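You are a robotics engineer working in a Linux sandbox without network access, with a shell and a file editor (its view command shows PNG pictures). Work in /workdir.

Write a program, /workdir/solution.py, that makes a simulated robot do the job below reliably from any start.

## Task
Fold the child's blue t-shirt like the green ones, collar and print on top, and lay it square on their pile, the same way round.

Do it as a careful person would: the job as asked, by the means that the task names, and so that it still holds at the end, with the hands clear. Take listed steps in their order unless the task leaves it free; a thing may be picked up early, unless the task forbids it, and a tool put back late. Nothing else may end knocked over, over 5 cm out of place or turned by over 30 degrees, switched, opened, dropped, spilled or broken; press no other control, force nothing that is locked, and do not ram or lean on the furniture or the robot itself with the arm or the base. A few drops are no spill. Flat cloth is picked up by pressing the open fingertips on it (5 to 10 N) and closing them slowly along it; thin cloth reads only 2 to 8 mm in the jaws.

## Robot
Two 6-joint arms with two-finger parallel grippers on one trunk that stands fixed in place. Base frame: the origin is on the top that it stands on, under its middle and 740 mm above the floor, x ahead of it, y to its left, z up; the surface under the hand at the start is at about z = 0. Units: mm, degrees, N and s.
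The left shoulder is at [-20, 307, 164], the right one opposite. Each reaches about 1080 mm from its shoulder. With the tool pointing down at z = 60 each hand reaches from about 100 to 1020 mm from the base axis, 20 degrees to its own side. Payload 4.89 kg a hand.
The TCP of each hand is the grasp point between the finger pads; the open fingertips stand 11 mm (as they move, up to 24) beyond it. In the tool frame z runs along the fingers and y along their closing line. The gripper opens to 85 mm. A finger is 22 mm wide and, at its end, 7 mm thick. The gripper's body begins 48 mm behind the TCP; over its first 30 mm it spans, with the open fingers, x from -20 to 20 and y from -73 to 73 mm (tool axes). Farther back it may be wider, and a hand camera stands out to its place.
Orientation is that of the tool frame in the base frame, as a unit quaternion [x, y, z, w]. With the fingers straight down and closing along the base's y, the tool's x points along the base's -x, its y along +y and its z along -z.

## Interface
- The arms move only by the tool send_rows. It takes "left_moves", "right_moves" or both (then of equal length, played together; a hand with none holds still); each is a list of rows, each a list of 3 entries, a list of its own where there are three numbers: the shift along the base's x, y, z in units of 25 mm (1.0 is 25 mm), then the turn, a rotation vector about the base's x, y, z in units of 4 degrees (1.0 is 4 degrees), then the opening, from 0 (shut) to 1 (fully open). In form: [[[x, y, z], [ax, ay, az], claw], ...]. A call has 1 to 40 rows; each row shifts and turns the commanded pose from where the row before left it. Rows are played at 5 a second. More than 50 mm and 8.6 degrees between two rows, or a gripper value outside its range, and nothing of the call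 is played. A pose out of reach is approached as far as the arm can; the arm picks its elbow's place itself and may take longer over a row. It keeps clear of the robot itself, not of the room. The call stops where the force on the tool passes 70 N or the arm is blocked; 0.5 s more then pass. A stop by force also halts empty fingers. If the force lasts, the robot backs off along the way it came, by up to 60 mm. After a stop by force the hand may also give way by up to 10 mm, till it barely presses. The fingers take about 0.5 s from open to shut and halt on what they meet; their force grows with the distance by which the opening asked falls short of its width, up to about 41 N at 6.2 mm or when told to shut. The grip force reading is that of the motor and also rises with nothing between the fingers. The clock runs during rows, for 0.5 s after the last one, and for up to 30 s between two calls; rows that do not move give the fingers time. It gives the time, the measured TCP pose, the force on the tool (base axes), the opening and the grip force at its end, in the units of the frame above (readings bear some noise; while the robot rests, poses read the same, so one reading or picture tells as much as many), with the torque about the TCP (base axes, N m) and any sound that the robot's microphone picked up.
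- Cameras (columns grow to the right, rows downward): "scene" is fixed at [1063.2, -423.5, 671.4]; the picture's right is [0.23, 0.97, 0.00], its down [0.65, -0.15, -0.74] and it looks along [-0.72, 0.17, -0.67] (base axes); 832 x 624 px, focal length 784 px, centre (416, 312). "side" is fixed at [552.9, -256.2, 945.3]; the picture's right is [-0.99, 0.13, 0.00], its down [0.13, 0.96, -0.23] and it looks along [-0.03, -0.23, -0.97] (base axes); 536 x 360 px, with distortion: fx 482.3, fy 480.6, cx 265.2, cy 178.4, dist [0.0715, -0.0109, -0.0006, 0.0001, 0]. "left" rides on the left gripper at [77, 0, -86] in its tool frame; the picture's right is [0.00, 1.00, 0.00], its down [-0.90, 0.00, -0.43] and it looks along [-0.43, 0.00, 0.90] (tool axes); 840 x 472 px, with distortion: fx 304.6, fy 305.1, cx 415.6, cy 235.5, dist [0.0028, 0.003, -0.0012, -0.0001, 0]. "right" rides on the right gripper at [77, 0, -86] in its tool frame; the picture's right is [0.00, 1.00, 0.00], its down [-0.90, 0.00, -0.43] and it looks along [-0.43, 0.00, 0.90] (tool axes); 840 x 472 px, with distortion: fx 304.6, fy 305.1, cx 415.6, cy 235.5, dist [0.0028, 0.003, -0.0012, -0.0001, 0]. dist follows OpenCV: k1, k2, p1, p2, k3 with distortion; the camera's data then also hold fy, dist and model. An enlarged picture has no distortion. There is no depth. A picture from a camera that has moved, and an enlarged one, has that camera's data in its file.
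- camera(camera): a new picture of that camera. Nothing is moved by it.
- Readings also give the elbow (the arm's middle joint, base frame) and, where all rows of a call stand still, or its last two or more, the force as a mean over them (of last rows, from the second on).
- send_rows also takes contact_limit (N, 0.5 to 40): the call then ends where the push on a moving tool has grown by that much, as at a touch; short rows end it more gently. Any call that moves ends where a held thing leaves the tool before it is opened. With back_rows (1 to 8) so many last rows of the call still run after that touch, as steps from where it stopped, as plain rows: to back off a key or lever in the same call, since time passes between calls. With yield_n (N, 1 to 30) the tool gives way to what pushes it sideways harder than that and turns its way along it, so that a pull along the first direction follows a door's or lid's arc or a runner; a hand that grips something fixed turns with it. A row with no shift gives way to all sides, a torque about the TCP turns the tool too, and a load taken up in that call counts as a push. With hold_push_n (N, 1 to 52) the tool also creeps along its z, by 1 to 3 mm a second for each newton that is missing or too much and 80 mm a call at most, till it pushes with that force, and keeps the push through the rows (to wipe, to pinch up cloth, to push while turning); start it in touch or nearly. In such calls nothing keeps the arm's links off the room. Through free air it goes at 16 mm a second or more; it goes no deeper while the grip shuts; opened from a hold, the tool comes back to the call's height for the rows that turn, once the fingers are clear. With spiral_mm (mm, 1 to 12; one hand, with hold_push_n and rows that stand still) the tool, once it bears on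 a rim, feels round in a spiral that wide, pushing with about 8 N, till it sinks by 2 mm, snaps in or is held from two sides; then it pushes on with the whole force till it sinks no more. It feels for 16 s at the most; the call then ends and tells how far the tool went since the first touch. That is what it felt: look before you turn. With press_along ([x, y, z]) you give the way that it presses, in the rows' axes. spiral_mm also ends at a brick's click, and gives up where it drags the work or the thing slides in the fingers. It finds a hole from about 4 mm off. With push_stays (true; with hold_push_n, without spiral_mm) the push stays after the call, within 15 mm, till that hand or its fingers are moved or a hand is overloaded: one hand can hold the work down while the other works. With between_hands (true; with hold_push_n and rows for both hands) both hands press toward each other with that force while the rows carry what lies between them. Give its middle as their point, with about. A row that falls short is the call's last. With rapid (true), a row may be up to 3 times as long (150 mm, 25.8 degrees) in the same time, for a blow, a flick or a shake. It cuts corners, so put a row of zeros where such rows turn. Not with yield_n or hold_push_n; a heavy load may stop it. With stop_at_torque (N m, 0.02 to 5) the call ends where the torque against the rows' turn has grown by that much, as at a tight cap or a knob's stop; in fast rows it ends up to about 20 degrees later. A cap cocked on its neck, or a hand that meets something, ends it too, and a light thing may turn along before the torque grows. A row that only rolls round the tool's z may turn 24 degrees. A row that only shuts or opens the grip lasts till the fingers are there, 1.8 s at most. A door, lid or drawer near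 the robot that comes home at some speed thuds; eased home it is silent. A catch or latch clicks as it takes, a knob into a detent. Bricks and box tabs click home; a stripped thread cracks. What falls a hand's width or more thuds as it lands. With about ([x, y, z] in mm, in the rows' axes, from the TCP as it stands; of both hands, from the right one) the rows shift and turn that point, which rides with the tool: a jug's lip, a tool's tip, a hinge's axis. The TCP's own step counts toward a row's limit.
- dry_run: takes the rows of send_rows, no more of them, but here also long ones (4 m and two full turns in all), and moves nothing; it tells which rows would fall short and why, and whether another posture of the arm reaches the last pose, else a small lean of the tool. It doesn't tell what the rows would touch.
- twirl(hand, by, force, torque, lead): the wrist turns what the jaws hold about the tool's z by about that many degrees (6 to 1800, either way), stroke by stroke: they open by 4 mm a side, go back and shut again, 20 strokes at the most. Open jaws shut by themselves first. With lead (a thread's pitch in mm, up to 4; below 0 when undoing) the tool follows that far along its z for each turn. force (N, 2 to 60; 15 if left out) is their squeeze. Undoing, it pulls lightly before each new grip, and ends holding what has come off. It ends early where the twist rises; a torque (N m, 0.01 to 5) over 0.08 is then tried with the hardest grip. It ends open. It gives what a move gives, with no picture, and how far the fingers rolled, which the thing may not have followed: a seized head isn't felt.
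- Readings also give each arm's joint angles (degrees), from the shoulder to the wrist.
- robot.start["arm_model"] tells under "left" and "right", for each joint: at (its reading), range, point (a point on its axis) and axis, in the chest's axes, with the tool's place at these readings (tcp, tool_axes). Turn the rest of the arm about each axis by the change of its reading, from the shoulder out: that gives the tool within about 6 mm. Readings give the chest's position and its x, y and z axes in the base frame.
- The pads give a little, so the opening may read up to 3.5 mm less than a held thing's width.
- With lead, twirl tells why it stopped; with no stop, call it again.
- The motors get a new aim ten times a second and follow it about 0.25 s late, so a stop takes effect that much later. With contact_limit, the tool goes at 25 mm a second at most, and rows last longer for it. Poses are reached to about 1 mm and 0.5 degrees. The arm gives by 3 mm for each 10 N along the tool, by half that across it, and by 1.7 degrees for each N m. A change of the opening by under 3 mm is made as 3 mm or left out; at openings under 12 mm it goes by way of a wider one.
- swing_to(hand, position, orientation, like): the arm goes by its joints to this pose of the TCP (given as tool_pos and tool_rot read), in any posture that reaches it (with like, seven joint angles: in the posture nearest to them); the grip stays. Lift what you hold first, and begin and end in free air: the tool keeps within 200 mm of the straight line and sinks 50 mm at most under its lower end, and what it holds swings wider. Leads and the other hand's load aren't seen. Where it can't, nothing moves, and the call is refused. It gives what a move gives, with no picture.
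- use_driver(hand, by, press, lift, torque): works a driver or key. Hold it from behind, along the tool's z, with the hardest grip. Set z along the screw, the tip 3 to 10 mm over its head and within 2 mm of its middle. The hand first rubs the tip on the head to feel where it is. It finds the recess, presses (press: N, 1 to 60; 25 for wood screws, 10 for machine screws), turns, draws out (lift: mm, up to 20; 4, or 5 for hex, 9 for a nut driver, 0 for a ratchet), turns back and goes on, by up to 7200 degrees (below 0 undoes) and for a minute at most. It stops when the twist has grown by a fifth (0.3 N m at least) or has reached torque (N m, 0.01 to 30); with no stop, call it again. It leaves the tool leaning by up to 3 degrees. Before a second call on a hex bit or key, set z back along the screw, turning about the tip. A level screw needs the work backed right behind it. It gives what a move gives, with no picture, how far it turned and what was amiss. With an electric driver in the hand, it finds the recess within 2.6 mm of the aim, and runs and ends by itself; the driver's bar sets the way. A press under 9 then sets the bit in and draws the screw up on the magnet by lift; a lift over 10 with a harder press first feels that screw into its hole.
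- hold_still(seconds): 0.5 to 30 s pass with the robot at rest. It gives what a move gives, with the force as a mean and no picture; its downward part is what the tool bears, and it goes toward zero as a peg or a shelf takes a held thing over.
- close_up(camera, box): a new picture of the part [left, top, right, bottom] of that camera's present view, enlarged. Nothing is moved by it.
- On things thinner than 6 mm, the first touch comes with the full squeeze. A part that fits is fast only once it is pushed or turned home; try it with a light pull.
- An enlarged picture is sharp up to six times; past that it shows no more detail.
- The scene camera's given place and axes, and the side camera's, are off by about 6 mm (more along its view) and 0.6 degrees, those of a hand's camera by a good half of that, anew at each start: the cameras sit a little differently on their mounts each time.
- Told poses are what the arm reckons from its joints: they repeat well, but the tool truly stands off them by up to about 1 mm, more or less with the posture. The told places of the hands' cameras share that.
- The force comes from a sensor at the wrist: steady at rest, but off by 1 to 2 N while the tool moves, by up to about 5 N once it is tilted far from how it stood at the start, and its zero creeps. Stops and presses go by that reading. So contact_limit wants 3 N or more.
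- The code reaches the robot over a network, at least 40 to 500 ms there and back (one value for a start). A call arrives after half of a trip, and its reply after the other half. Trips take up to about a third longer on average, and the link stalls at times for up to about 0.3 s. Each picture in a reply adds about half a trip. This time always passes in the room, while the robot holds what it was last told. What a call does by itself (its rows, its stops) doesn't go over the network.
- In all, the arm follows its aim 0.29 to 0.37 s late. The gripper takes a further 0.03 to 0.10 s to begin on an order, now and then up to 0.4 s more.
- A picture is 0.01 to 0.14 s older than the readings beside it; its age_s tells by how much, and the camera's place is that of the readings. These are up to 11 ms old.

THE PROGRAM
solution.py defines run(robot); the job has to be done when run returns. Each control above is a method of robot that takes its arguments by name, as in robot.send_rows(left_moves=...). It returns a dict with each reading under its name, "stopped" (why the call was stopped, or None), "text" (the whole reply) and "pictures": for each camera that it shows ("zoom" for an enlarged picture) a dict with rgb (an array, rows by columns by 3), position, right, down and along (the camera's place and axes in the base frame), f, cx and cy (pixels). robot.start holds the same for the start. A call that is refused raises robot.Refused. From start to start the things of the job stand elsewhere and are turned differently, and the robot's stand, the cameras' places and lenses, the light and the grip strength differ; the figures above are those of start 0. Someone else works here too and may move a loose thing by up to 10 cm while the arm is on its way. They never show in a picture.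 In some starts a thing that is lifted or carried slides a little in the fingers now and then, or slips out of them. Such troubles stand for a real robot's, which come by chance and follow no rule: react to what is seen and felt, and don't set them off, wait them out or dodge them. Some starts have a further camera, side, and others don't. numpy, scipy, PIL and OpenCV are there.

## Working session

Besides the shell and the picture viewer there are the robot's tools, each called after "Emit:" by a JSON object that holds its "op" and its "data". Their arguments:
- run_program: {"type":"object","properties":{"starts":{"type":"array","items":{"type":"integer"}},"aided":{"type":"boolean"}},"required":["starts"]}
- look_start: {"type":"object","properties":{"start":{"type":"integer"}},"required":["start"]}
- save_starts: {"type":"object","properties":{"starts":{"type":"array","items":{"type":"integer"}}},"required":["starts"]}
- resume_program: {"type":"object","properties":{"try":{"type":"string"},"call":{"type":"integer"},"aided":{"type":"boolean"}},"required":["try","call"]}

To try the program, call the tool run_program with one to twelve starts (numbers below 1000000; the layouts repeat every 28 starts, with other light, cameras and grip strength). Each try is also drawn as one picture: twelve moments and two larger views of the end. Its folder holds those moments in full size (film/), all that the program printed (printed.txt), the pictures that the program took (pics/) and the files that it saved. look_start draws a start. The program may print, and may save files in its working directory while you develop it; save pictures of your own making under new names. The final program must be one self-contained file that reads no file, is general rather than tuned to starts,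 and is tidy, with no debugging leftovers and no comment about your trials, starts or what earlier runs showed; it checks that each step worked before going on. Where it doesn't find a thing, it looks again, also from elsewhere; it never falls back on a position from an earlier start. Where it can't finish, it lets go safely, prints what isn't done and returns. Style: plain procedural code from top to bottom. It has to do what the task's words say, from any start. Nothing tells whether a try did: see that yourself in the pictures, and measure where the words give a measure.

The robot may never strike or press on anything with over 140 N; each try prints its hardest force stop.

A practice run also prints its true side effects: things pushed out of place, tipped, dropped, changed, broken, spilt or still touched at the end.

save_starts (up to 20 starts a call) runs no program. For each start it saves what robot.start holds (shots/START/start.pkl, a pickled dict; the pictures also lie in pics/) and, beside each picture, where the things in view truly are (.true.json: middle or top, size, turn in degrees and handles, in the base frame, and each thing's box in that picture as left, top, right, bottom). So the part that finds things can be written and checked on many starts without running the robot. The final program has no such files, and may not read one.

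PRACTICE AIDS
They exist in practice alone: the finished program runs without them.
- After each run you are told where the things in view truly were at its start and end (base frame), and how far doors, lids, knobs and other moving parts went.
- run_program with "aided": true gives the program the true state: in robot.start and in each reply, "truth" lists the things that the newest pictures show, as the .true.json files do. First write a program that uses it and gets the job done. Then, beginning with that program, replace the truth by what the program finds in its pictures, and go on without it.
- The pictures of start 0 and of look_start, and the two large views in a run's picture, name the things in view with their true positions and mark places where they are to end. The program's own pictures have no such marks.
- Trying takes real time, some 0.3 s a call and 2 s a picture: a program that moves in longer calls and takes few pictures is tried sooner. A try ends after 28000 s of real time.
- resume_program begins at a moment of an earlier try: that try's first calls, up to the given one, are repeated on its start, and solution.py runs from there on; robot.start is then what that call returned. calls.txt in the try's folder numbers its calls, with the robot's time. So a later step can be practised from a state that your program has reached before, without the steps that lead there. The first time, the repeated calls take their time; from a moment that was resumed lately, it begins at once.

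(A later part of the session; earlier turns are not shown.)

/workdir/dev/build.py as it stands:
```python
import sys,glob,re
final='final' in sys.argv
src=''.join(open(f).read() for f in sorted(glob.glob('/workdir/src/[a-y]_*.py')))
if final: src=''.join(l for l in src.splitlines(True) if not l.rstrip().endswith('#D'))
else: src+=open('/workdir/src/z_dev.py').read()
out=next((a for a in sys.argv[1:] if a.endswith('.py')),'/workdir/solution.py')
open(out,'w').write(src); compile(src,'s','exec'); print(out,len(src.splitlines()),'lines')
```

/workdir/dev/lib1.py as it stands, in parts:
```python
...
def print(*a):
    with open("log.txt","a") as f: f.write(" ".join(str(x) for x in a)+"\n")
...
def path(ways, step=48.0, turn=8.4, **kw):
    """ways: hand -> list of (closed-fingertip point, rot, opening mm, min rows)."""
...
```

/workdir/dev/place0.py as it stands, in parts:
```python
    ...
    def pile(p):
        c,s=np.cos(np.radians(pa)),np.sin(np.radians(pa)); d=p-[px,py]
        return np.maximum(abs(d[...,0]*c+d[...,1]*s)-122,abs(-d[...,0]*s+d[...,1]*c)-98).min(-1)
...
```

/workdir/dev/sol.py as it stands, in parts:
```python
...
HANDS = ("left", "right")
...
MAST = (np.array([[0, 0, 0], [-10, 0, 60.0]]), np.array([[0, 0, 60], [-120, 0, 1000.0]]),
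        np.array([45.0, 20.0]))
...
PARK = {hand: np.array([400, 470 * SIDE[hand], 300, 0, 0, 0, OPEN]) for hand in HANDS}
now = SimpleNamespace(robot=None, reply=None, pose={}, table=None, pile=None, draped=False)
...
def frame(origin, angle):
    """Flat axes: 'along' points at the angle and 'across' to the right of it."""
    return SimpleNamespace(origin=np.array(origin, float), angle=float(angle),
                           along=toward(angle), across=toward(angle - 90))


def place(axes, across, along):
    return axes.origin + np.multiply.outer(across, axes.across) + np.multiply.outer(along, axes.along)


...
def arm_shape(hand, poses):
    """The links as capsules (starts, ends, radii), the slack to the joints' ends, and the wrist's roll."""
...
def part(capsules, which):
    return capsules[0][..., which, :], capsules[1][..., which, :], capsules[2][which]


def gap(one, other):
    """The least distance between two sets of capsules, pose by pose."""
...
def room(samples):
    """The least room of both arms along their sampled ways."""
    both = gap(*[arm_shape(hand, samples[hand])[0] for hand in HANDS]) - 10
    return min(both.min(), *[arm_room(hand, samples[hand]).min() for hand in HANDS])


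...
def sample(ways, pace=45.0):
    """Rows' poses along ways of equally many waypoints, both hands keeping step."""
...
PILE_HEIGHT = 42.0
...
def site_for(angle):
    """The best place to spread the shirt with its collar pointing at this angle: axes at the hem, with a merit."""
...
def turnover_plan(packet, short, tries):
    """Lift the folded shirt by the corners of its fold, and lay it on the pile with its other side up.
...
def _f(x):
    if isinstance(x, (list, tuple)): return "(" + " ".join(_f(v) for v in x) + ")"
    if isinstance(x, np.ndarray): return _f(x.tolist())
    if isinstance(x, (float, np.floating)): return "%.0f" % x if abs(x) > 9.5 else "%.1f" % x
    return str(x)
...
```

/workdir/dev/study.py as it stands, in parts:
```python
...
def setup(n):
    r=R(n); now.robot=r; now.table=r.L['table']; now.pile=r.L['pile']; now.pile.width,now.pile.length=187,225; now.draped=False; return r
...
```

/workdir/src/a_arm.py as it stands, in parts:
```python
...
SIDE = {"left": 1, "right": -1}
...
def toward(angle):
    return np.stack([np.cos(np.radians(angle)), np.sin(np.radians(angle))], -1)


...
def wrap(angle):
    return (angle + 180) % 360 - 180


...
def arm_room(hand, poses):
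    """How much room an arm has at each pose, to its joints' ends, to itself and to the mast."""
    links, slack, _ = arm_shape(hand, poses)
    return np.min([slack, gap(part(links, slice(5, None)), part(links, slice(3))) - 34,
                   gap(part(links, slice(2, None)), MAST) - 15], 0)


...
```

```bash
cd /workdir; cat dev/study.py; echo ------; cat dev/mock2.py; echo ------; cat dev/kv.py; ls dev runs
```

```text
import sys; sys.path.insert(0,'/workdir/dev')
from mock2 import *
def setup(n):
    r=R(n); now.robot=r; now.table=r.L['table']; now.pile=r.L['pile']; now.pile.width,now.pile.length=187,225; now.draped=False; return r
def merits(r,site):
    r.site=site; r.stage=0; now.draped=False; sl=sleeves_of_heap(seen_of(r.view())); now.draped=site.draped
    m=[sleeve_plan(sl,site,0)[1]]
    hem=frame(place(site,0,100),site.angle); hem.width=294
    m+=[hem_plan(hem,site,h,0)[1] for h in (False,True)]
    for s in(-1,1): m.append(plan_grips(flap_grip(site,s,place(site,s*157,28),85,0),flap_grip(site,s,place(site,s*240,325),90,0))[1])
    r.stage=4; s=seen_of(r.view()); m.append(half_plan(s.points,body_of(s,site),0)[1])
    p=frame(place(site,0,200),site.angle); p.width,p.length=186,225
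    for short in (0,25,60,110,135):
        t=turnover_plan(p,short,0)[1]
        if t>-12: break
    return m+[t,short]
if __name__=='__main__':
  for n in sys.argv[1].split(','):
    r=setup(int(n))
    for a in map(int,sys.argv[2].split(',')):
        st=site_for(a); print(n,a,sol._f([st.origin,st.merit,int(st.draped)]),[int(x) for x in merits(r,st)],flush=True)
------
import sys; sys.path.insert(0,'/workdir/dev')
from t_see import *
from scipy.spatial.transform import Rotation as Rot
import sol
V='-v' in sys.argv
LOG=[]
def nt(*a):
    LOG.append(a)
    if V: print(' ',*[sol._f(x) for x in a])
sol.note=nt; sol.logged=lambda r:r
def layout(n):
    f=f'/workdir/tmp/lay{n}.pkl'
    if os.path.exists(f): return pickle.load(open(f,'rb'))
    m=n if glob.glob(f'/workdir/runs/00[67]_start{n}') else 20 if n==22 else 7
    pics=[geo.load(f) for f in sorted(glob.glob(f'/workdir/runs/00[67]_start{m}/pics/00[2356]_[lr]*.png'))]
    v=np.zeros(GRID.shape[:2],np.uint8)
    for p in pics: v=merged(v,vw(p,0.))
    table=fit_table(v); b,g=truth(n)
    pile=frame(np.mean([x['centre'][:2] for x in g],0),g[-1]['yaw']+90) if g else frame((126,-210),144)
    pile.width,pile.length=185,224
    heap=None
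    if n==2:
        now.table=table; p=min(pics,key=lambda p:np.linalg.norm(p['position'][:2]-b['centre'][:2]-np.array([60,0]))); s=seen_of(vw(p,12.)); heap=(s.points,s.print)
    r=dict(table=table,pile=pile,c=np.array(b['own_corners'])[2:,:2],heap=heap); pickle.dump(r,open(f,'wb')); return r
def ax(c): return frame(c.mean(0),angle_of(c[1]-c[0]))
def cells(p): return np.round((np.asarray(p)-[-150,-900])/2).astype(int)
def poly(v,pts,c): cv2.fillPoly(v,[cells(pts)[:,::-1].astype(np.int32)],int(c))
def sym(h): h=np.array(h,float); return np.vstack([h,h[::-1]*[-1,1]])
def rect(b): return [place(b,a*b.width/2,d*b.length/2) for a,d in((1,1),(1,-1),(-1,-1),(-1,1))]
def daisy(v,p): cv2.circle(v,tuple(int(x) for x in cells(p)[::-1]),18,PRINT,-1)
FULL=[(157,0),(157,255),(205,258),(240,325),(135,385),(50,430),(0,415)]; STRIP=[(84,0),(94,400),(50,430),(0,415)]
class R:
    class Refused(Exception): pass
    def __init__(s,n):
        s.start=pickle.load(open(f'/workdir/shots/{n}/start.pkl','rb')); s.r=dict(s.start); s.L=layout(n); s.stage=0; s.rooms={}; s.rows=0; s.pics=0; s.prev=None
    def view(s):
        s.pics+=1
        v=np.full(GRID.shape[:2],OTHER,np.uint8); L=s.L; poly(v,rect(L['table']),TABLE); poly(v,rect(L['pile']),GREEN); daisy(v,place(L['pile'],0,-42))
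        if s.stage==0:
            L2=layout(2)
            for pts,c in zip(L2['heap'],(BLUE,PRINT)):
                m=np.zeros(v.shape,bool); q=cells(place(ax(L['c']),*measure(ax(L2['c']),pts))); m[q[:,0],q[:,1]]=1; v[shrunk(grown(m,1),1)]=c
            return v
        site=s.site; P=lambda h:place(site,*np.array(h,float).T)
        if s.stage==1: poly(v,P(sym([(147,100),(155,300),(220,330),(200,380),(0,380)])),BLUE); daisy(v,place(site,0,350))
        if s.stage==2: poly(v,P(sym(FULL)),BLUE)
        if s.stage==3: poly(v,P(FULL+[(-u,w) for u,w in STRIP[::-1]]),BLUE)
        if s.stage==4: poly(v,P(sym(STRIP)),BLUE)
        if s.stage==5: poly(v,P(sym([(95,-10),(95,214)])),BLUE); daisy(v,place(site,0,140))
        if s.stage==6: poly(v,rect(L['pile']),BLUE); daisy(v,place(L['pile'],0,-42))
        return v
    def send_rows(s,**kw):
        r=dict(s.r); fr=sys._getframe(2); who=fr.f_code.co_name
        for h in HANDS:
            rows=kw.get(h+'_moves')
            if not rows: continue
            assert 1<=len(rows)<=40; json.dumps(rows)
            if 'contact_limit' in kw: rows=rows[:3 if s.stage==0 else 1]
            for d,a,g in rows:
                assert np.linalg.norm(d)<=2 and np.linalg.norm(a)*4<=8.6 and 0<=g<=1,(d,a,g,who)
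                r[h+'_tool_pos']=(np.array(r[h+'_tool_pos'])+np.array(d)*25).round(2).tolist()
                r[h+'_tool_rot']=(Rot.from_rotvec(np.radians(np.array(a)*4))*Rot.from_quat(r[h+'_tool_rot'])).as_quat().tolist()
                r[h+'_width']=max(85*g,3)
            n=len(rows)
        if who=='release': s.stage+=1
        r['stopped']='touch' if 'contact_limit' in kw else None
        s.rows+=n; r['time']+=0.6+0.2*n; s.r=r; r['left_ft_force']=r['right_ft_force']=[0,0,7 if 'hold_push_n' in kw else 0]; return r
_move=sol.move
def mv(ways,pace=45.,**o):
    r=now.robot; who=sys._getframe(1).f_code.co_name; k=len(next(iter(ways.values())))
    sm=sample({h:[now.pose[h],*ways.get(h,[now.pose[h]]*k)] for h in HANDS})
    key=(r.stage,'tr' if who=='travel' else 'op'); r.rooms[key]=min(r.rooms.get(key,99),room(sm))
    ok=_move(ways,pace,**o)
    if who=='release': r.stage+=1
    return ok
sol.move=mv
sol.top_view=lambda h,z: now.robot.view()
_sp=sol.spread_shirt; _lo=sol.lay_out
def lo(plan,t):
    now.robot.site=sys._getframe(1).f_locals['site']; return _lo(plan,t)
sol.lay_out=lo
if __name__=='__main__':
  layout(2)
  for n in [int(a) for a in sys.argv[1:] if a[0]!='-'] or range(28):
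    r=R(n); LOG.clear(); t=time.process_time(); sol.run(r)
    print(n,'st',r.stage,'site',sol._f([r.site.origin,r.site.angle,int(r.site.draped)]),'T%.0f cpu%.0f pics%d'%(r.r['time'],time.process_time()-t,r.pics),'op',[int(r.rooms.get((k,'op'),99)) for k in range(7)],'tr',[int(r.rooms.get((k,'tr'),99)) for k in range(7)],'tow',[sol._f(a[1]) for a in LOG if a[0]=='tow'],flush=True)
------
"""kv.py RUN [starts...] [-a] [-r k1,k2]: contact sheet of ortho views kept by the program"""
import sys; sys.path.insert(0,'/workdir/dev')
from t_see import *
def load(f):
    d=pickle.load(open(f,'rb')); d['pic']['rgb']=cv2.imdecode(d['pic']['rgb'],1); d['view']=cv2.imdecode(d['view'],0); return d
def ortho(p,c,half,z,n=380):
    xs=c[0]+np.linspace(half,-half,n); ys=c[1]+np.linspace(half,-half,n)
    G=np.stack(np.meshgrid(xs,ys,indexing='ij'),-1)
    q=np.nan_to_num(project(p,np.dstack([G,np.full((n,n),z)]))[0],nan=-9).astype(np.float32)
    im=cv2.remap(p['rgb'][...,::-1].copy(),q[...,0],q[...,1],1)
    return im,lambda P:(int(round((c[1]+half-P[1])/(2*half)*(n-1))),int(round((c[0]+half-P[0])/(2*half)*(n-1))))
def tile(f,n=380):
    d=load(f); now.table=d['table']; now.pile=d['pile']
    m=garment(d['view'],GREEN if f.endswith('look_at_pile.pkl') else BLUE)
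    P=GRID[m] if m.any() else d['pic']['position'][None,:2]
    c=(P.min(0)+P.max(0))/2; half=max(190,np.ptp(P,axis=0).max()/2+45)
    im,to=ortho(d['pic'],c,half,d['height'],n)
    for cn in cv2.findContours(m.astype(np.uint8),0,1)[0]:
        for q in cn[::4,0]: cv2.circle(im,to(GRID[q[1],q[0]]),0,(0,0,255),-1)
    if d['pile'] is not None: b=d['pile']; cv2.polylines(im,[np.array([to(place(b,a*b.width/2,e*b.length/2)) for a,e in((1,1),(1,-1),(-1,-1),(-1,1))])],True,(255,0,255),1)
    cv2.putText(im,f.split('start')[-1].replace('/k_',' ')[:-4][:26]+' %d,%d'%tuple(c),(3,13),0,.42,(0,0,0),3);cv2.putText(im,f.split('start')[-1].replace('/k_',' ')[:-4][:26]+' %d,%d'%tuple(c),(3,13),0,.42,(0,255,255),1)
    return im
def sheet(rows,out='/workdir/tmp/m.jpg'):
    w=max(len(r) for r in rows); z=rows[0][0]*0
    cv2.imwrite(out,np.vstack([np.hstack(r+[z]*(w-len(r))) for r in rows]),[1,88])
if __name__=='__main__':
    a=sys.argv[1:]; run=a[0]; starts=[x for x in a[1:] if x[0]!='-']
    dirs=[f'/workdir/runs/{run}_start{s}' for s in starts] or sorted(glob.glob(f'/workdir/runs/{run}_start*'))
    n=int(next((x[2:] for x in a if x[:2]=='-n'),270)); W=1900//n; rows=[]
    for d in dirs:
        fs=sorted(glob.glob(d+'/k_*.pkl'))
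        fs=[f for f in fs if 'survey' not in f and ('-a' in a or not any(t in f for t in('still_there','look_at_pile','felt_pivot')))]
        for x in a:
            if x[:2]=='-l': fs=fs[-int(x[2:]):]
        t=[tile(f,n) for f in fs]
        rows+=[t[i:i+W] for i in range(0,len(t),W)]
    sheet(rows)
dev:
build.py
col0.py
e1.py
e10.py
e2.py
e3.py
e4.py
e5.py
e6.py
e7.py
e8.py
e9.py
endv.py
fitk.py
geo.py
heapv.py
kin.py
kv.py
lib0.py
lib1.py
mapB.py
maps.py
mk.py
mock1.py
mock2.py
mont.py
place0.py
sol.py
study.py
survey.py
t_flat.py
t_see.py
tab0.py
views.py

runs:
003_start1
004_start1
005_start1
005_start10
005_start19
005_start4
006_start12
006_start15
006_start16
006_start18
006_start2
006_start20
006_start21
006_start23
006_start27
006_start5
006_start6
006_start9
007_start14
007_start15
007_start16
007_start2
007_start25
007_start7
009_start1
009_start113
009_start141
009_start29
009_start57
009_start85
010_start1
010_start113
010_start141
010_start29
010_start57
010_start85
011_start1
011_start113
011_start141
011_start29
011_start57
011_start85
012_start1
012_start113
012_start141
012_start29
012_start57
012_start85
013_start1
013_start113
013_start141
013_start29
013_start57
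013_start85
014_start1
014_start15
014_start20
014_start5
014_start7
014_start9
```

View /workdir/start0/pics/000_scene.png

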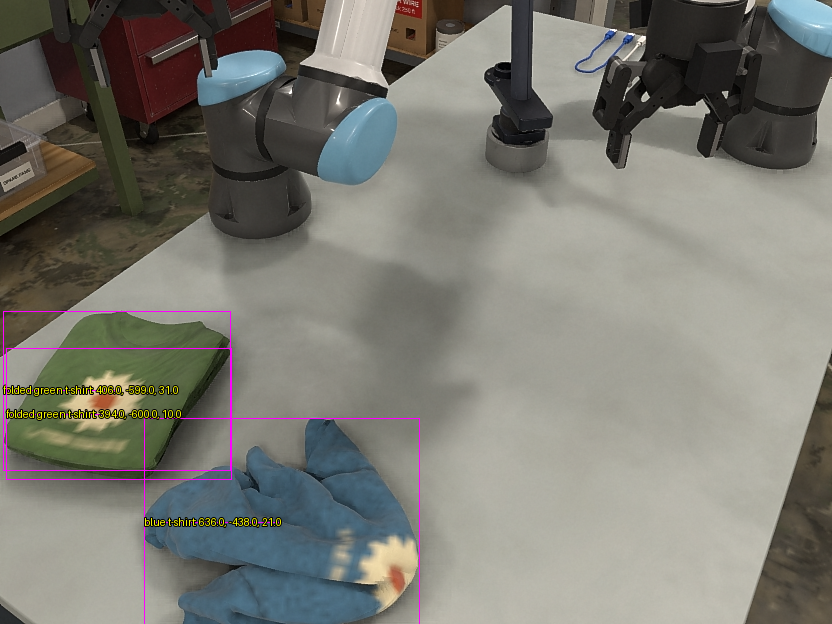

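```bash
cd /workdir; python dev/build.py /workdir/dev/sol.py; cat > dev/diag.py <<'E'
import sys; sys.path.insert(0,'/workdir/dev')
from study import *
def diag(plan):
    n=len(next(iter(plan.values())))
    ways={h:np.array(plan.get(h,[PARK[h]]*n)) for h in HANDS}
    both=gap(*[arm_shape(h,ways[h])[0] for h in HANDS])-10
    cols={}
    for h in HANDS:
        links,slack,roll=arm_shape(h,ways[h])
        cols[h]=(slack,gap(part(links,slice(5,None)),part(links,slice(3)))-34,gap(part(links,slice(2,None)),MAST)-15,roll)
    for i in range(n):
        print('%2d'%i,*['%s %-34s sl%4d self%4d mast%4d roll%4d |'%(h[0],sol._f(np.round(ways[h][i][:6]).astype(int)),*[min(c[i],999) for c in cols[h]]) for h in HANDS],'both %d'%both[i])
    print('room',room(sample(ways)))
if __name__=='__main__':
    for n in range(28):
        r=setup(n); p=now.pile
        c=[place(p,u,v) for u,v in((-70,112),(70,112),(-70,-100),(70,-100))]
        print(n,sol._f([p.origin,p.angle]),'collar',*[(int(np.linalg.norm(q-[60,420])),int(np.linalg.norm(q-[60,-420]))) for q in c[:2]],'fold',*[(int(np.linalg.norm(q-[60,420])),int(np.linalg.norm(q-[60,-420]))) for q in c[2:]])
    for n in map(int,sys.argv[1].split(',')):
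        r=setup(n); site=site_for(int(sys.argv[2]))
        p=frame(place(site,0,200),site.angle); p.width,p.length=186,225
        plan,m=turnover_plan(p,int(sys.argv[3]),0); print(n,m); diag(plan)
E
python dev/diag.py 1,7 270 25
```

```text
/workdir/dev/sol.py 1031 lines
0 ((400 -600) 156) collar (1058, 287) (948, 275) fold (1194, 492) (1097, 485)
1 ((298 -488) 110) collar (837, 134) (823, 271) fold (1046, 277) (1035, 364)
2 ((126 -210) 144) collar (624, 228) (507, 332) fold (752, 141) (659, 280)
3 ((356 -450) 145) collar (878, 165) (787, 261) fold (1041, 367) (965, 419)
4 ((338 -517) 123) collar (895, 163) (850, 277) fold (1093, 350) (1057, 416)
5 ((452 52) 228) collar (620, 502) (483, 509) fold (614, 714) (476, 718)
6 ((406 -20) 217) collar (637, 406) (500, 443) fold (639, 617) (502, 642)
7 ((429 -578) 159) collar (1051, 301) (938, 294) fold (1183, 508) (1084, 504)
8 ((308 -479) 133) collar (873, 122) (800, 233) fold (1053, 320) (994, 376)
9 ((464 -5.5) 203) collar (626, 449) (488, 514) fold (691, 652) (569, 698)
10 ((312 -547) 137) collar (949, 158) (867, 217) fold (1121, 370) (1052, 399)
11 ((310 -508) 154) collar (948, 155) (835, 181) fold (1079, 364) (980, 376)
12 ((403 32) 209) collar (575, 437) (435, 505) fold (613, 639) (484, 687)
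13 ((346 -550) 137) collar (957, 187) (879, 251) fold (1132, 398) (1067, 432)
14 ((409 -651) 138) collar (1070, 302) (994, 329) fold (1248, 513) (1183, 530)
15 ((366 -21) 252) collar (661, 432) (564, 374) fold (545, 620) (421, 582)
16 ((517 270) 256) collar (569, 752) (435, 699) fold (553, 945) (414, 903)
17 ((395 -509) 149) collar (953, 222) (856, 276) fold (1109, 433) (1027, 463)
18 ((511 -5.0) 237) collar (715, 530) (583, 488) fold (679, 728) (539, 698)
19 ((295 -516) 137) collar (916, 126) (832, 203) fold (1087, 337) (1017, 373)
20 ((470 -25) 230) collar (696, 472) (562, 453) fold (670, 678) (530, 665)
21 ((400 28) 217) collar (592, 437) (454, 483) fold (603, 646) (467, 678)
22 ((510 -34) 225) collar (718, 492) (580, 479) fold (715, 700) (577, 691)
23 ((450 -56) 233) collar (716, 444) (588, 413) fold (670, 646) (530, 625)
24 ((322 -478) 160) collar (935, 157) (814, 185) fold (1052, 367) (946, 380)
25 ((450 -38) 224) collar (686, 439) (550, 440) fold (673, 649) (534, 650)
26 ((339 -446) 145) collar (872, 148) (778, 246) fold (1032, 350) (954, 401)
27 ((428 -13) 212) collar (633, 423) (493, 470) fold (658, 633) (525, 665)
1 -53.60418386823479
 0 l (402 -17 10 0 -20 0)               sl 279 self 241 mast 188 roll  31 | r (268 -17 10 0 20 0)                sl 179 self 131 mast  75 roll  53 | both 68
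 1 l (402 -25 50 0 -20 0)               sl 266 self 244 mast 188 roll  31 | r (268 -25 50 0 20 0)                sl 183 self 133 mast  88 roll  52 | both 68
 2 l (402 -73 150 0 -20 0)              sl 196 self 248 mast 175 roll  35 | r (268 -73 150 0 20 0)               sl 193 self 140 mast 139 roll  48 | both 68
 3 l (402 -133 292 0 -20 0)             sl  85 self 249 mast 162 roll  39 | r (268 -133 292 0 20 0)              sl 149 self 188 mast 181 roll  40 | both 68
 4 l (351 -213 292 10 -20 -3)           sl  71 self 248 mast 136 roll  56 | r (219 -237 292 10 20 3)             sl  21 self 115 mast 198 roll   9 | both 68
 5 l (298 -294 287 20 -19 -7)           sl  53 self 248 mast 106 roll  73 | r (172 -340 287 20 -5 -7)            sl  17 self  65 mast 175 roll -29 | both 6
 6 l (301 -303 243 20 -19 -7)           sl  66 self 248 mast 104 roll  73 | r (176 -349 243 20 -5 -7)            sl  14 self  30 mast 162 roll -33 | both 6
 7 l (322 -360 235 20 -22 -8)           sl  17 self 248 mast 103 roll  73 | r (196 -406 235 20 -10 -7)           sl  26 self  35 mast  68 roll -50 | both 2
 8 l (339 -407 203 20 -21 -17)          sl  23 self 248 mast 107 roll  74 | r (213 -453 203 20 -11 13)           sl  65 self  16 mast  27 roll -80 | both 38
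 9 l (360 -463 146 20 -9 -20)           sl  19 self 248 mast  86 roll  79 | r (234 -509 146 20 1 26)             sl 107 self  17 mast 118 roll-101 | both 58
10 l (377 -510 93 20 -4 -26)            sl  15 self 250 mast  78 roll  81 | r (251 -556 93 20 13 22)             sl 110 self  38 mast 165 roll-113 | both 30
11 l (386 -537 56 20 -1 -31)            sl  13 self 252 mast  72 roll  83 | r (260 -582 56 20 12 25)             sl 121 self  78 mast 240 roll-110 | both 37
room -14.509568481388456
7 -98.1671535554684
 0 l (402 -17 10 0 -10 0)               sl 272 self 231 mast 182 roll  34 | r (268 -17 10 0 10 0)                sl 198 self 144 mast  95 roll  49 | both 23
 1 l (402 -25 50 0 -10 0)               sl 271 self 236 mast 178 roll  35 | r (268 -25 50 0 10 0)                sl 205 self 148 mast 111 roll  48 | both 23
 2 l (402 -73 150 0 -10 0)              sl 226 self 248 mast 169 roll  39 | r (268 -73 150 0 10 0)               sl 220 self 158 mast 155 roll  44 | both 23
 3 l (402 -133 292 0 -10 0)             sl 110 self 248 mast 156 roll  43 | r (268 -133 292 0 10 0)              sl 169 self 205 mast 197 roll  36 | both 23
 4 l (352 -285 292 34 -8 -6)            sl  50 self 248 mast 108 roll  88 | r (242 -361 292 34 0 6)              sl  23 self  77 mast  32 roll -71 | both 9
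 5 l (283 -451 287 69 -4 -21)           sl  21 self 248 mast  54 roll 134 | r (235 -576 287 69 4 9)              sl  36 self 120 mast  99 roll-152 | both 19
 6 l (292 -454 243 69 -4 -17)           sl  15 self 248 mast  51 roll 133 | r (244 -579 243 69 4 9)              sl  41 self 105 mast  97 roll-150 | both 25
 7 l (348 -476 235 69 2 -22)            sl  14 self 248 mast  62 roll 132 | r (300 -601 235 69 2 10)             sl  65 self 166 mast 154 roll-138 | both 45
 8 l (395 -494 203 69 2 -28)            sl  15 self 249 mast  83 roll 130 | r (347 -619 203 69 -3 12)            sl  82 self 202 mast 227 roll-129 | both 64
 9 l (451 -515 146 69 3 -36)            sl  20 self 252 mast  96 roll 129 | r (403 -640 146 69 -8 14)            sl  96 self 213 mast 282 roll-122 | both 88
10 l (497 -533 93 69 5 -45)             sl  16 self 256 mast 105 roll 129 | r (449 -658 93 69 -12 15)            sl 105 self 227 mast 272 roll-118 | both 113
11 l (523 -543 56 69 5 -48)             sl   0 self 256 mast 107 roll 129 | r (475 -668 56 69 -14 16)            sl 109 self 235 mast 268 roll-116 | both 114
room -30.366279854251935
```

```bash
cd /workdir; cat > dev/relax0.py <<'E'
import sys; sys.path.insert(0,'/workdir/dev')
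from diag import *
def rooms(poses):
    both = gap(*[arm_shape(hand, poses[hand])[0] for hand in HANDS]) - 10
    return np.array([both, *[arm_room(hand, poses[hand]) for hand in HANDS]])
def relaxed(wanted, iters=50, K=16):
    base=np.array([wanted[h] for h in HANDS]); n=base.shape[1]
    extra=np.zeros((2,n,3)); rng=np.random.default_rng(0)
    sideways=toward(base[:,0,3])
    for step in np.geomspace(12,1,iters):
        tries=extra+step*rng.normal(size=(K,2,1,3))*(np.arange(K)>0)[:,None,None,None]*(rng.random((K,2,1,3))<0.6)
        tries[:,:,0,0]=0; tries[:,:,0,1:]=sideways*(tries[:,:,0,1:]*sideways).sum(-1,keepdims=True)
        poses=base+np.pad(tries,((0,0),(0,0),(0,0),(3,1)))
        r=rooms({h:poses[:,i].reshape(-1,7) for i,h in enumerate(HANDS)}).reshape(3,K,n)
        near=ndimage.uniform_filter1d(extra,3,axis=1,mode='nearest')
        cost=(np.minimum(r-16,0)**2).sum(0)+(0.01*tries**2+0.15*(tries-near)**2).sum((1,3))
        cost+=(np.maximum(np.linalg.norm(poses[...,4:6],axis=-1)-52,0)**2).sum(1)*9
        extra=tries[cost.argmin(0),:,np.arange(n)].swapaxes(0,1)
    return dict(zip(HANDS,base+np.pad(extra,((0,0),(0,0),(3,1)))))
def wanted(packet,short,flips,offs=(-67,67),lag=0,runin=-25):
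    goal = frame(place(now.pile, 0, now.pile.length / 2 + short), now.pile.angle + 180)
    turn = wrap(goal.angle - packet.angle); drop=now.pile.length; high=PILE_HEIGHT+drop+20
    course = [(runin, drop + 20), (runin, drop - 20), (25, drop - 30), (75, drop - 64), (105,drop-90),(135, drop - 121), (185, drop - 174), (drop - 12, 14)]
    plan={}
    for hand,offset,flip in zip(HANDS,offs,flips):
        way=[np.r_[place(packet,offset,a),z,0] for a,z in((14,10),(22,50),(70,150),(130,high))]
        a,b=place(packet,0,130),place(goal,0,runin)
        for t in (.2,.4,.6,.8):
            way.append(np.r_[place(frame(a+(b-a)*t,packet.angle+turn*t),offset,0),high,turn*t])
        way+=[np.r_[place(goal,offset,min(al,drop-12-lag*(hand=='left'))),PILE_HEIGHT+z,turn] for al,z in course]
        way=np.c_[way,np.zeros((len(way),3))]; way[0,6]=36; way[:,3]+=packet.angle+flip
        roll=arm_shape(hand,way)[2]; way[:,3]-=360*SIDE[hand]*np.round((roll.max()+roll.min())/720)
        plan[hand]=way
    return plan
if __name__=='__main__':
    for n in map(int,sys.argv[1].split(',')):
        r=setup(n); site=site_for(int(sys.argv[2])); p=frame(place(site,0,200),site.angle)
        res=[]; t=time.time()
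        for flips in itertools.product((90,-90),repeat=2):
            pl=relaxed(wanted(p,0,flips,lag=int(sys.argv[3]))); res.append((room(sample(pl)),flips,pl))
        b=max(res,key=lambda x:x[0]); print(n,[int(x[0]) for x in res],'lean',[int(np.linalg.norm(b[2][h][:,4:6],axis=1).max()) for h in HANDS],'%.1fs'%(time.time()-t),flush=True)
        if '-d' in sys.argv: diag(b[2])
E
python dev/relax0.py 1,8,17 270 0 -d; python dev/relax0.py 0,3,4,7,10,11,13,14,19,24,26 270 0
```

```text
1 [-25, -71, -19, -53] lean [37, 12] 3.8s
 0 l (402 -17 10 -180 -6 0)             sl  54 self 225 mast 177 roll-143 | r (268 -17 10 0 4 0)                 sl 212 self 153 mast 109 roll  47 | both 15
 1 l (402 -25 50 -180 -4 -3)            sl  54 self 226 mast 176 roll-143 | r (268 -25 50 -1 3 1)                sl 219 self 158 mast 128 roll  46 | both 17
 2 l (402 -73 150 -179 -2 -3)           sl  65 self 246 mast 171 roll-138 | r (268 -73 150 -2 2 0)               sl 239 self 173 mast 171 roll  42 | both 17
 3 l (402 -133 287 -179 -1 -2)          sl  74 self 248 mast 159 roll-133 | r (268 -133 287 -2 0 0)              sl 193 self 217 mast 210 roll  34 | both 17
 4 l (385 -174 287 -176 0 -1)           sl  89 self 248 mast 143 roll-126 | r (251 -183 287 3 1 0)               sl 143 self 189 mast 203 roll  22 | both 21
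 5 l (368 -214 287 -172 0 -1)           sl  97 self 248 mast 125 roll-119 | r (235 -233 287 7 1 -2)              sl  99 self 155 mast 197 roll  10 | both 25
 6 l (350 -255 287 -168 -1 -2)          sl  74 self 248 mast 108 roll-111 | r (219 -283 287 12 0 -3)             sl  60 self 116 mast 194 roll  -5 | both 29
 7 l (332 -296 287 -163 -2 -3)          sl  53 self 248 mast  92 roll-104 | r (203 -333 287 16 -2 -7)            sl  35 self  89 mast 187 roll -20 | both 24
 8 l (313 -336 287 -158 -4 -5)          sl  29 self 248 mast  77 roll -97 | r (188 -382 287 20 -5 -12)           sl  16 self  70 mast 145 roll -37 | both 17
 9 l (313 -336 247 -154 -3 -7)          sl  61 self 248 mast  81 roll -94 | r (188 -382 247 21 -7 -10)           sl  19 self  40 mast 133 roll -41 | both 16
10 l (331 -383 237 -152 -2 -10)         sl  36 self 248 mast  73 roll -91 | r (205 -429 237 22 -9 -6)            sl  28 self  43 mast  19 roll -60 | both 17
11 l (348 -430 203 -151 0 -13)          sl  18 self 248 mast  66 roll -89 | r (222 -476 203 23 -11 5)            sl  65 self  43 mast  16 roll -79 | both 37
12 l (358 -459 177 -149 1 -16)          sl  15 self 248 mast  67 roll -86 | r (232 -504 177 23 -8 4)             sl  72 self  56 mast  33 roll -83 | both 34
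13 l (368 -487 146 -147 3 -22)          sl  21 self 249 mast  67 roll -84 | r (242 -533 146 24 -7 2)             sl  86 self  74 mast  58 roll -85 | both 47
14 l (385 -534 93 -144 3 -30)           sl  17 self 252 mast  68 roll -80 | r (259 -580 93 24 -7 1)              sl 120 self  86 mast 142 roll -87 | both 50
15 l (395 -560 56 -143 4 -37)           sl  16 self 255 mast  67 roll -78 | r (269 -606 56 24 -8 0)              sl 112 self  77 mast 214 roll -87 | both 25
room -19.984746521199042
8 [-20, -71, 9, -53] lean [25, 26] 3.7s
 0 l (402 -17 10 -180 -6 0)             sl  54 self 225 mast 177 roll-143 | r (268 -17 10 0 4 0)                 sl 212 self 153 mast 109 roll  47 | both 15
 1 l (402 -25 50 -180 -4 -3)            sl  54 self 226 mast 176 roll-143 | r (268 -25 50 -1 3 1)                sl 219 self 158 mast 128 roll  46 | both 17
 2 l (402 -73 150 -179 -2 -3)           sl  65 self 246 mast 171 roll-138 | r (268 -73 150 -2 2 0)               sl 239 self 173 mast 171 roll  42 | both 17
 3 l (402 -133 287 -179 -1 -2)          sl  74 self 248 mast 159 roll-133 | r (268 -133 287 -2 0 0)              sl 193 self 217 mast 210 roll  34 | both 16
 4 l (377 -172 287 -171 -1 -3)          sl  98 self 248 mast 147 roll-121 | r (245 -192 287 6 -1 -1)             sl 138 self 180 mast 201 roll  17 | both 29
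 5 l (351 -211 287 -163 -1 -3)          sl 113 self 248 mast 131 roll-109 | r (223 -251 287 15 -4 -1)            sl  89 self 132 mast 194 roll  -3 | both 29
 6 l (323 -251 287 -155 -1 -4)          sl  96 self 248 mast 114 roll -97 | r (202 -309 287 23 -8 0)             sl  51 self  84 mast 178 roll -31 | both 20
 7 l (294 -291 287 -147 -3 -5)          sl  77 self 248 mast  97 roll -87 | r (183 -367 287 31 -15 3)            sl  36 self  56 mast  64 roll -61 | both 28
 8 l (263 -333 287 -140 -3 -8)          sl  61 self 248 mast  78 roll -76 | r (165 -424 287 39 -25 5)            sl  59 self  53 mast  15 roll -81 | both 16
 9 l (263 -333 247 -139 -2 -7)          sl  80 self 248 mast  77 roll -75 | r (165 -424 247 40 -23 13)           sl  58 self  15 mast  15 roll -92 | both 26
10 l (297 -369 237 -138 -1 -7)          sl  47 self 248 mast  63 roll -74 | r (199 -461 237 40 -14 10)           sl  61 self  35 mast  24 roll -98 | both 28
11 l (331 -406 203 -138 0 -9)           sl  26 self 248 mast  61 roll -76 | r (233 -497 203 40 -9 8)             sl  80 self  57 mast  45 roll-101 | both 37
12 l (352 -428 177 -137 2 -11)          sl  21 self 248 mast  64 roll -75 | r (254 -519 177 42 -5 6)             sl  92 self  76 mast  62 roll-103 | both 45
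13 l (372 -450 146 -136 5 -13)          sl  21 self 248 mast  65 roll -74 | r (274 -541 146 42 -4 6)             sl 115 self 100 mast  99 roll-104 | both 47
14 l (406 -486 93 -135 8 -19)           sl  16 self 250 mast  70 roll -74 | r (308 -578 93 43 -4 5)              sl 137 self 109 mast 186 roll-102 | both 55
15 l (426 -507 56 -134 12 -23)          sl  16 self 251 mast  67 roll -73 | r (328 -598 56 44 -3 5)              sl 137 self 105 mast 254 roll-102 | both 40
room 9.226467166344605
17 [-9, -71, -18, -53] lean [35, 13] 3.9s
 0 l (402 -17 10 0 -13 0)               sl 274 self 234 mast 185 roll  33 | r (268 -17 10 0 4 0)                 sl 211 self 153 mast 108 roll  47 | both 15
 1 l (402 -25 50 -1 -13 1)              sl 273 self 239 mast 180 roll  34 | r (268 -25 50 0 4 0)                 sl 221 self 159 mast 125 roll  46 | both 15
 2 l (402 -73 150 -2 -12 1)             sl 217 self 248 mast 169 roll  36 | r (268 -73 150 1 5 1)                sl 230 self 166 mast 166 roll  40 | both 16
 3 l (402 -133 287 -4 -11 1)            sl 108 self 248 mast 155 roll  38 | r (268 -133 287 1 6 2)               sl 173 self 207 mast 206 roll  32 | both 16
 4 l (389 -180 287 7 -9 -3)             sl 102 self 248 mast 145 roll  52 | r (258 -208 287 13 5 5)              sl  98 self 160 mast 196 roll   3 | both 15
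 5 l (373 -228 287 18 -8 -6)            sl  92 self 248 mast 132 roll  67 | r (250 -282 287 24 2 8)              sl  48 self 107 mast 169 roll -35 | both 16
 6 l (355 -277 287 30 -4 -8)            sl  77 self 248 mast 113 roll  84 | r (246 -355 287 35 -1 10)            sl  31 self  69 mast  17 roll -75 | both 16
 7 l (334 -328 287 43 -1 -9)            sl  57 self 248 mast  90 roll 101 | r (243 -426 287 47 -5 12)            sl  53 self  73 mast  16 roll-103 | both 19
 8 l (312 -381 287 55 2 -10)            sl  29 self 248 mast  62 roll 117 | r (243 -496 287 59 -2 8)             sl  64 self  94 mast  44 roll-126 | both 16
 9 l (312 -381 247 55 4 -12)            sl  58 self 248 mast  66 roll 118 | r (243 -496 247 59 -1 7)             sl  54 self  65 mast  26 roll-127 | both 16
10 l (355 -407 237 55 6 -12)            sl  31 self 248 mast  63 roll 117 | r (285 -521 237 60 1 7)              sl  97 self 110 mast  68 roll-122 | both 16
11 l (397 -432 203 56 10 -13)           sl  18 self 248 mast  69 roll 116 | r (328 -547 203 61 1 7)              sl 106 self 153 mast 119 roll-117 | both 16
12 l (423 -448 177 57 12 -15)           sl  16 self 249 mast  75 roll 116 | r (354 -563 177 61 2 7)              sl 108 self 162 mast 155 roll-116 | both 19
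13 l (449 -463 146 56 14 -18)           sl  17 self 250 mast  79 roll 114 | r (380 -578 146 62 2 6)              sl 111 self 156 mast 197 roll-115 | both 24
14 l (492 -489 93 57 17 -24)            sl  15 self 252 mast  85 roll 113 | r (423 -604 93 63 3 7)               sl 113 self 159 mast 276 roll-114 | both 39
15 l (516 -503 56 57 20 -29)            sl  15 self 254 mast  87 roll 112 | r (447 -618 56 64 3 7)               sl 114 self 163 mast 273 roll-113 | both 50
room -9.009724068069659
0 [-11, -71, -11, -53] lean [55, 8] 3.8s
3 [3, -71, -19, -53] lean [20, 19] 3.8s
4 [-14, -71, -16, -53] lean [46, 24] 3.9s
7 [-6, -71, 0, -53] lean [53, 5] 3.8s
10 [-5, -71, -19, -53] lean [43, 19] 3.4s
11 [13, -71, -20, -53] lean [22, 25] 3.8s
13 [-8, -71, -20, -53] lean [51, 15] 3.8s
14 [-94, -94, -94, -94] lean [59, 13] 3.9s
19 [-12, -71, -18, -53] lean [31, 24] 3.9s
24 [-16, -71, -22, -53] lean [15, 19] 3.2s
26 [6, -71, -16, -53] lean [18, 22] 3.6s
```

```bash
cd /workdir; sed -i 's/pl=relaxed(wanted(p,0,flips,lag=int(sys.argv\[3\])))/pl=relaxed(sample(wanted(p,0,flips,lag=int(sys.argv[3])),28),60,12)/; s/for flips in itertools.product((90,-90),repeat=2)/for flips in ((90,90),(-90,90))/; s/room(sample(pl))/room(sample(pl,12))/' dev/relax0.py; python dev/relax0.py 1,8,17,0,3,4,7,10,11,13,14,19,24,26 270 25; python dev/relax0.py 19 270 25 -d
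```

```text
1 [10, 9] lean [29, 20] 4.5s
8 [-15, 2] lean [20, 28] 4.2s
17 [10, 0] lean [29, 20] 5.0s
0 [5, -5] lean [53, 18] 5.5s
3 [-10, 2] lean [14, 19] 5.3s
4 [-7, -16] lean [36, 24] 4.6s
7 [14, 12] lean [51, 19] 5.7s
10 [-7, -6] lean [35, 21] 4.6s
11 [-12, -9] lean [18, 26] 5.2s
13 [0, -6] lean [41, 23] 4.3s
14 [-71, -71] lean [59, 21] 4.7s
19 [-4, -14] lean [26, 24] 4.3s
24 [1, -7] lean [21, 22] 4.8s
26 [-5, -7] lean [21, 21] 4.8s
19 [-4, -14] lean [26, 24] 5.1s
 0 l (402 -17 10 0 -12 0)               sl 273 self 233 mast 184 roll  34 | r (268 -17 10 0 5 0)                 sl 210 self 152 mast 107 roll  47 | both 15
 1 l (402 -21 30 1 -12 5)               sl 267 self 241 mast 176 roll  37 | r (268 -21 30 -1 4 0)                sl 215 self 156 mast 115 roll  48 | both 16
 2 l (402 -25 50 1 -11 11)              sl 256 self 246 mast 168 roll  40 | r (268 -25 50 -1 4 0)                sl 221 self 160 mast 125 roll  48 | both 15
 3 l (402 -37 75 1 -10 14)              sl 229 self 248 mast 161 roll  42 | r (268 -37 75 -3 4 -1)               sl 227 self 163 mast 140 roll  48 | both 16
 4 l (402 -49 100 1 -10 15)             sl 206 self 248 mast 156 roll  44 | r (268 -49 100 -3 4 -1)              sl 227 self 163 mast 154 roll  47 | both 15
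 5 l (402 -61 125 1 -11 16)             sl 181 self 248 mast 153 roll  44 | r (268 -61 125 -3 3 0)               sl 235 self 168 mast 162 roll  45 | both 16
 6 l (402 -73 150 0 -12 18)             sl 151 self 248 mast 149 roll  45 | r (268 -73 150 -4 1 0)               sl 244 self 177 mast 172 roll  43 | both 16
 7 l (402 -83 173 0 -12 18)             sl 134 self 248 mast 147 roll  46 | r (268 -83 173 -4 1 0)               sl 236 self 182 mast 177 roll  42 | both 16
 8 l (402 -93 196 0 -12 18)             sl 116 self 248 mast 145 roll  46 | r (268 -93 196 -4 1 0)               sl 227 self 189 mast 183 roll  41 | both 16
 9 l (402 -103 218 0 -12 17)            sl 101 self 248 mast 143 roll  46 | r (268 -103 218 -3 1 0)              sl 216 self 194 mast 189 roll  39 | both 16
10 l (402 -113 241 0 -12 16)            sl  86 self 249 mast 142 roll  47 | r (268 -113 241 -3 2 0)              sl 205 self 200 mast 195 roll  38 | both 16
11 l (402 -123 264 0 -12 15)            sl  72 self 249 mast 141 roll  47 | r (268 -123 264 -3 2 0)              sl 198 self 208 mast 201 roll  37 | both 16
12 l (402 -133 287 1 -11 13)            sl  61 self 249 mast 140 roll  47 | r (268 -133 287 -2 3 0)              sl 186 self 214 mast 207 roll  35 | both 15
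13 l (392 -149 287 4 -12 11)            sl  61 self 249 mast 138 roll  50 | r (259 -156 287 1 4 0)               sl 158 self 206 mast 208 roll  29 | both 15
14 l (383 -164 287 6 -13 9)             sl  61 self 249 mast 135 roll  53 | r (250 -179 287 5 4 2)               sl 126 self 183 mast 203 roll  20 | both 15
15 l (373 -180 287 8 -13 5)             sl  67 self 249 mast 133 roll  55 | r (241 -202 287 9 4 4)               sl  96 self 160 mast 198 roll   9 | both 15
16 l (363 -196 287 9 -12 2)             sl  75 self 248 mast 131 roll  57 | r (232 -225 287 15 4 5)              sl  70 self 141 mast 195 roll  -2 | both 15
17 l (352 -211 287 9 -11 -1)            sl  82 self 248 mast 128 roll  59 | r (224 -247 287 19 3 6)              sl  47 self 117 mast 195 roll -15 | both 15
18 l (342 -227 287 10 -11 -3)           sl  84 self 248 mast 126 roll  61 | r (215 -270 287 22 1 6)              sl  33 self  93 mast 187 roll -26 | both 16
19 l (331 -243 287 12 -13 -4)           sl  76 self 248 mast 121 roll  63 | r (207 -293 287 25 -1 5)             sl  23 self  78 mast 167 roll -37 | both 15
20 l (321 -259 287 14 -15 -6)           sl  72 self 248 mast 117 roll  66 | r (200 -316 287 27 -3 3)             sl  16 self  65 mast 139 roll -45 | both 16
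21 l (310 -275 287 14 -16 -7)           sl  70 self 248 mast 113 roll  67 | r (192 -338 287 30 -7 4)             sl  17 self  56 mast  90 roll -57 | both 16
22 l (298 -291 287 18 -14 -10)          sl  78 self 248 mast 110 roll  73 | r (184 -361 287 33 -11 5)            sl  19 self  49 mast  29 roll -69 | both 16
23 l (287 -307 287 21 -12 -11)          sl  76 self 248 mast 103 roll  78 | r (177 -383 287 35 -19 8)            sl  43 self  50 mast  16 roll -74 | both 16
24 l (276 -324 287 26 -8 -8)            sl  61 self 248 mast  87 roll  86 | r (169 -405 287 37 -18 17)           sl  39 self  41 mast  15 roll -96 | both 28
25 l (264 -340 287 31 -5 -7)            sl  50 self 248 mast  74 roll  93 | r (163 -427 287 40 -16 15)           sl  31 self  42 mast  15 roll-106 | both 21
26 l (252 -357 287 34 -3 -8)            sl  48 self 248 mast  66 roll  98 | r (156 -449 287 42 -13 13)           sl  18 self  43 mast  18 roll-120 | both 18
27 l (240 -373 287 38 -3 -10)           sl  44 self 248 mast  58 roll 103 | r (149 -471 287 47 -13 13)           sl  26 self  49 mast  39 roll-128 | both 16
28 l (240 -373 267 38 -5 -9)            sl  48 self 248 mast  59 roll 103 | r (149 -471 267 48 -13 13)           sl  24 self  30 mast  36 roll-130 | both 20
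29 l (240 -373 247 38 -6 -8)            sl  52 self 248 mast  58 roll 103 | r (149 -471 247 50 -15 12)           sl  30 self  17 mast  18 roll-126 | both 16
30 l (258 -390 242 40 -6 -9)            sl  37 self 248 mast  54 roll 104 | r (167 -488 242 51 -10 10)           sl  31 self  23 mast  28 roll-131 | both 16
31 l (277 -407 237 41 -6 -10)           sl  25 self 248 mast  53 roll 104 | r (185 -505 237 51 -7 11)            sl  47 self  33 mast  43 roll-132 | both 21
32 l (289 -419 226 43 -6 -11)           sl  22 self 248 mast  55 roll 106 | r (198 -517 226 51 -4 10)            sl  50 self  35 mast  47 roll-133 | both 23
33 l (301 -430 214 43 -4 -12)           sl  17 self 248 mast  55 roll 106 | r (210 -528 214 51 -3 9)             sl  60 self  44 mast  48 roll-130 | both 21
34 l (313 -441 203 43 -2 -13)           sl  16 self 248 mast  55 roll 105 | r (222 -539 203 50 -2 10)            sl  79 self  57 mast  63 roll-128 | both 25
35 l (324 -452 190 43 -1 -14)           sl  16 self 248 mast  56 roll 106 | r (233 -550 190 49 -2 10)            sl  90 self  69 mast  77 roll-125 | both 26
36 l (335 -462 177 44 1 -16)            sl  16 self 248 mast  57 roll 106 | r (244 -560 177 48 -2 9)             sl 100 self  85 mast  91 roll-120 | both 25
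37 l (346 -472 162 44 2 -17)            sl  16 self 248 mast  58 roll 107 | r (255 -570 162 46 -3 7)             sl 109 self 103 mast 108 roll-116 | both 22
38 l (357 -482 146 45 5 -18)            sl  16 self 249 mast  57 roll 108 | r (266 -580 146 45 -3 6)             sl 115 self 116 mast 126 roll-113 | both 20
39 l (369 -494 128 47 5 -20)            sl  15 self 249 mast  62 roll 109 | r (278 -592 128 44 -3 6)             sl 119 self 122 mast 152 roll-111 | both 22
40 l (382 -505 111 47 7 -23)            sl  17 self 250 mast  64 roll 109 | r (290 -603 111 44 -2 5)             sl 122 self 118 mast 181 roll-109 | both 26
41 l (394 -516 93 47 7 -25)             sl  15 self 251 mast  66 roll 108 | r (302 -614 93 44 -2 5)              sl 124 self 116 mast 214 roll-108 | both 32
42 l (395 -517 74 47 6 -25)             sl  15 self 251 mast  65 roll 109 | r (313 -624 74 43 -1 6)              sl 126 self 114 mast 246 roll-107 | both 39
43 l (396 -518 56 48 7 -25)             sl  16 self 251 mast  64 roll 110 | r (323 -634 56 44 -2 5)              sl 128 self 115 mast 281 roll-106 | both 32
room -4.483935815404536
```

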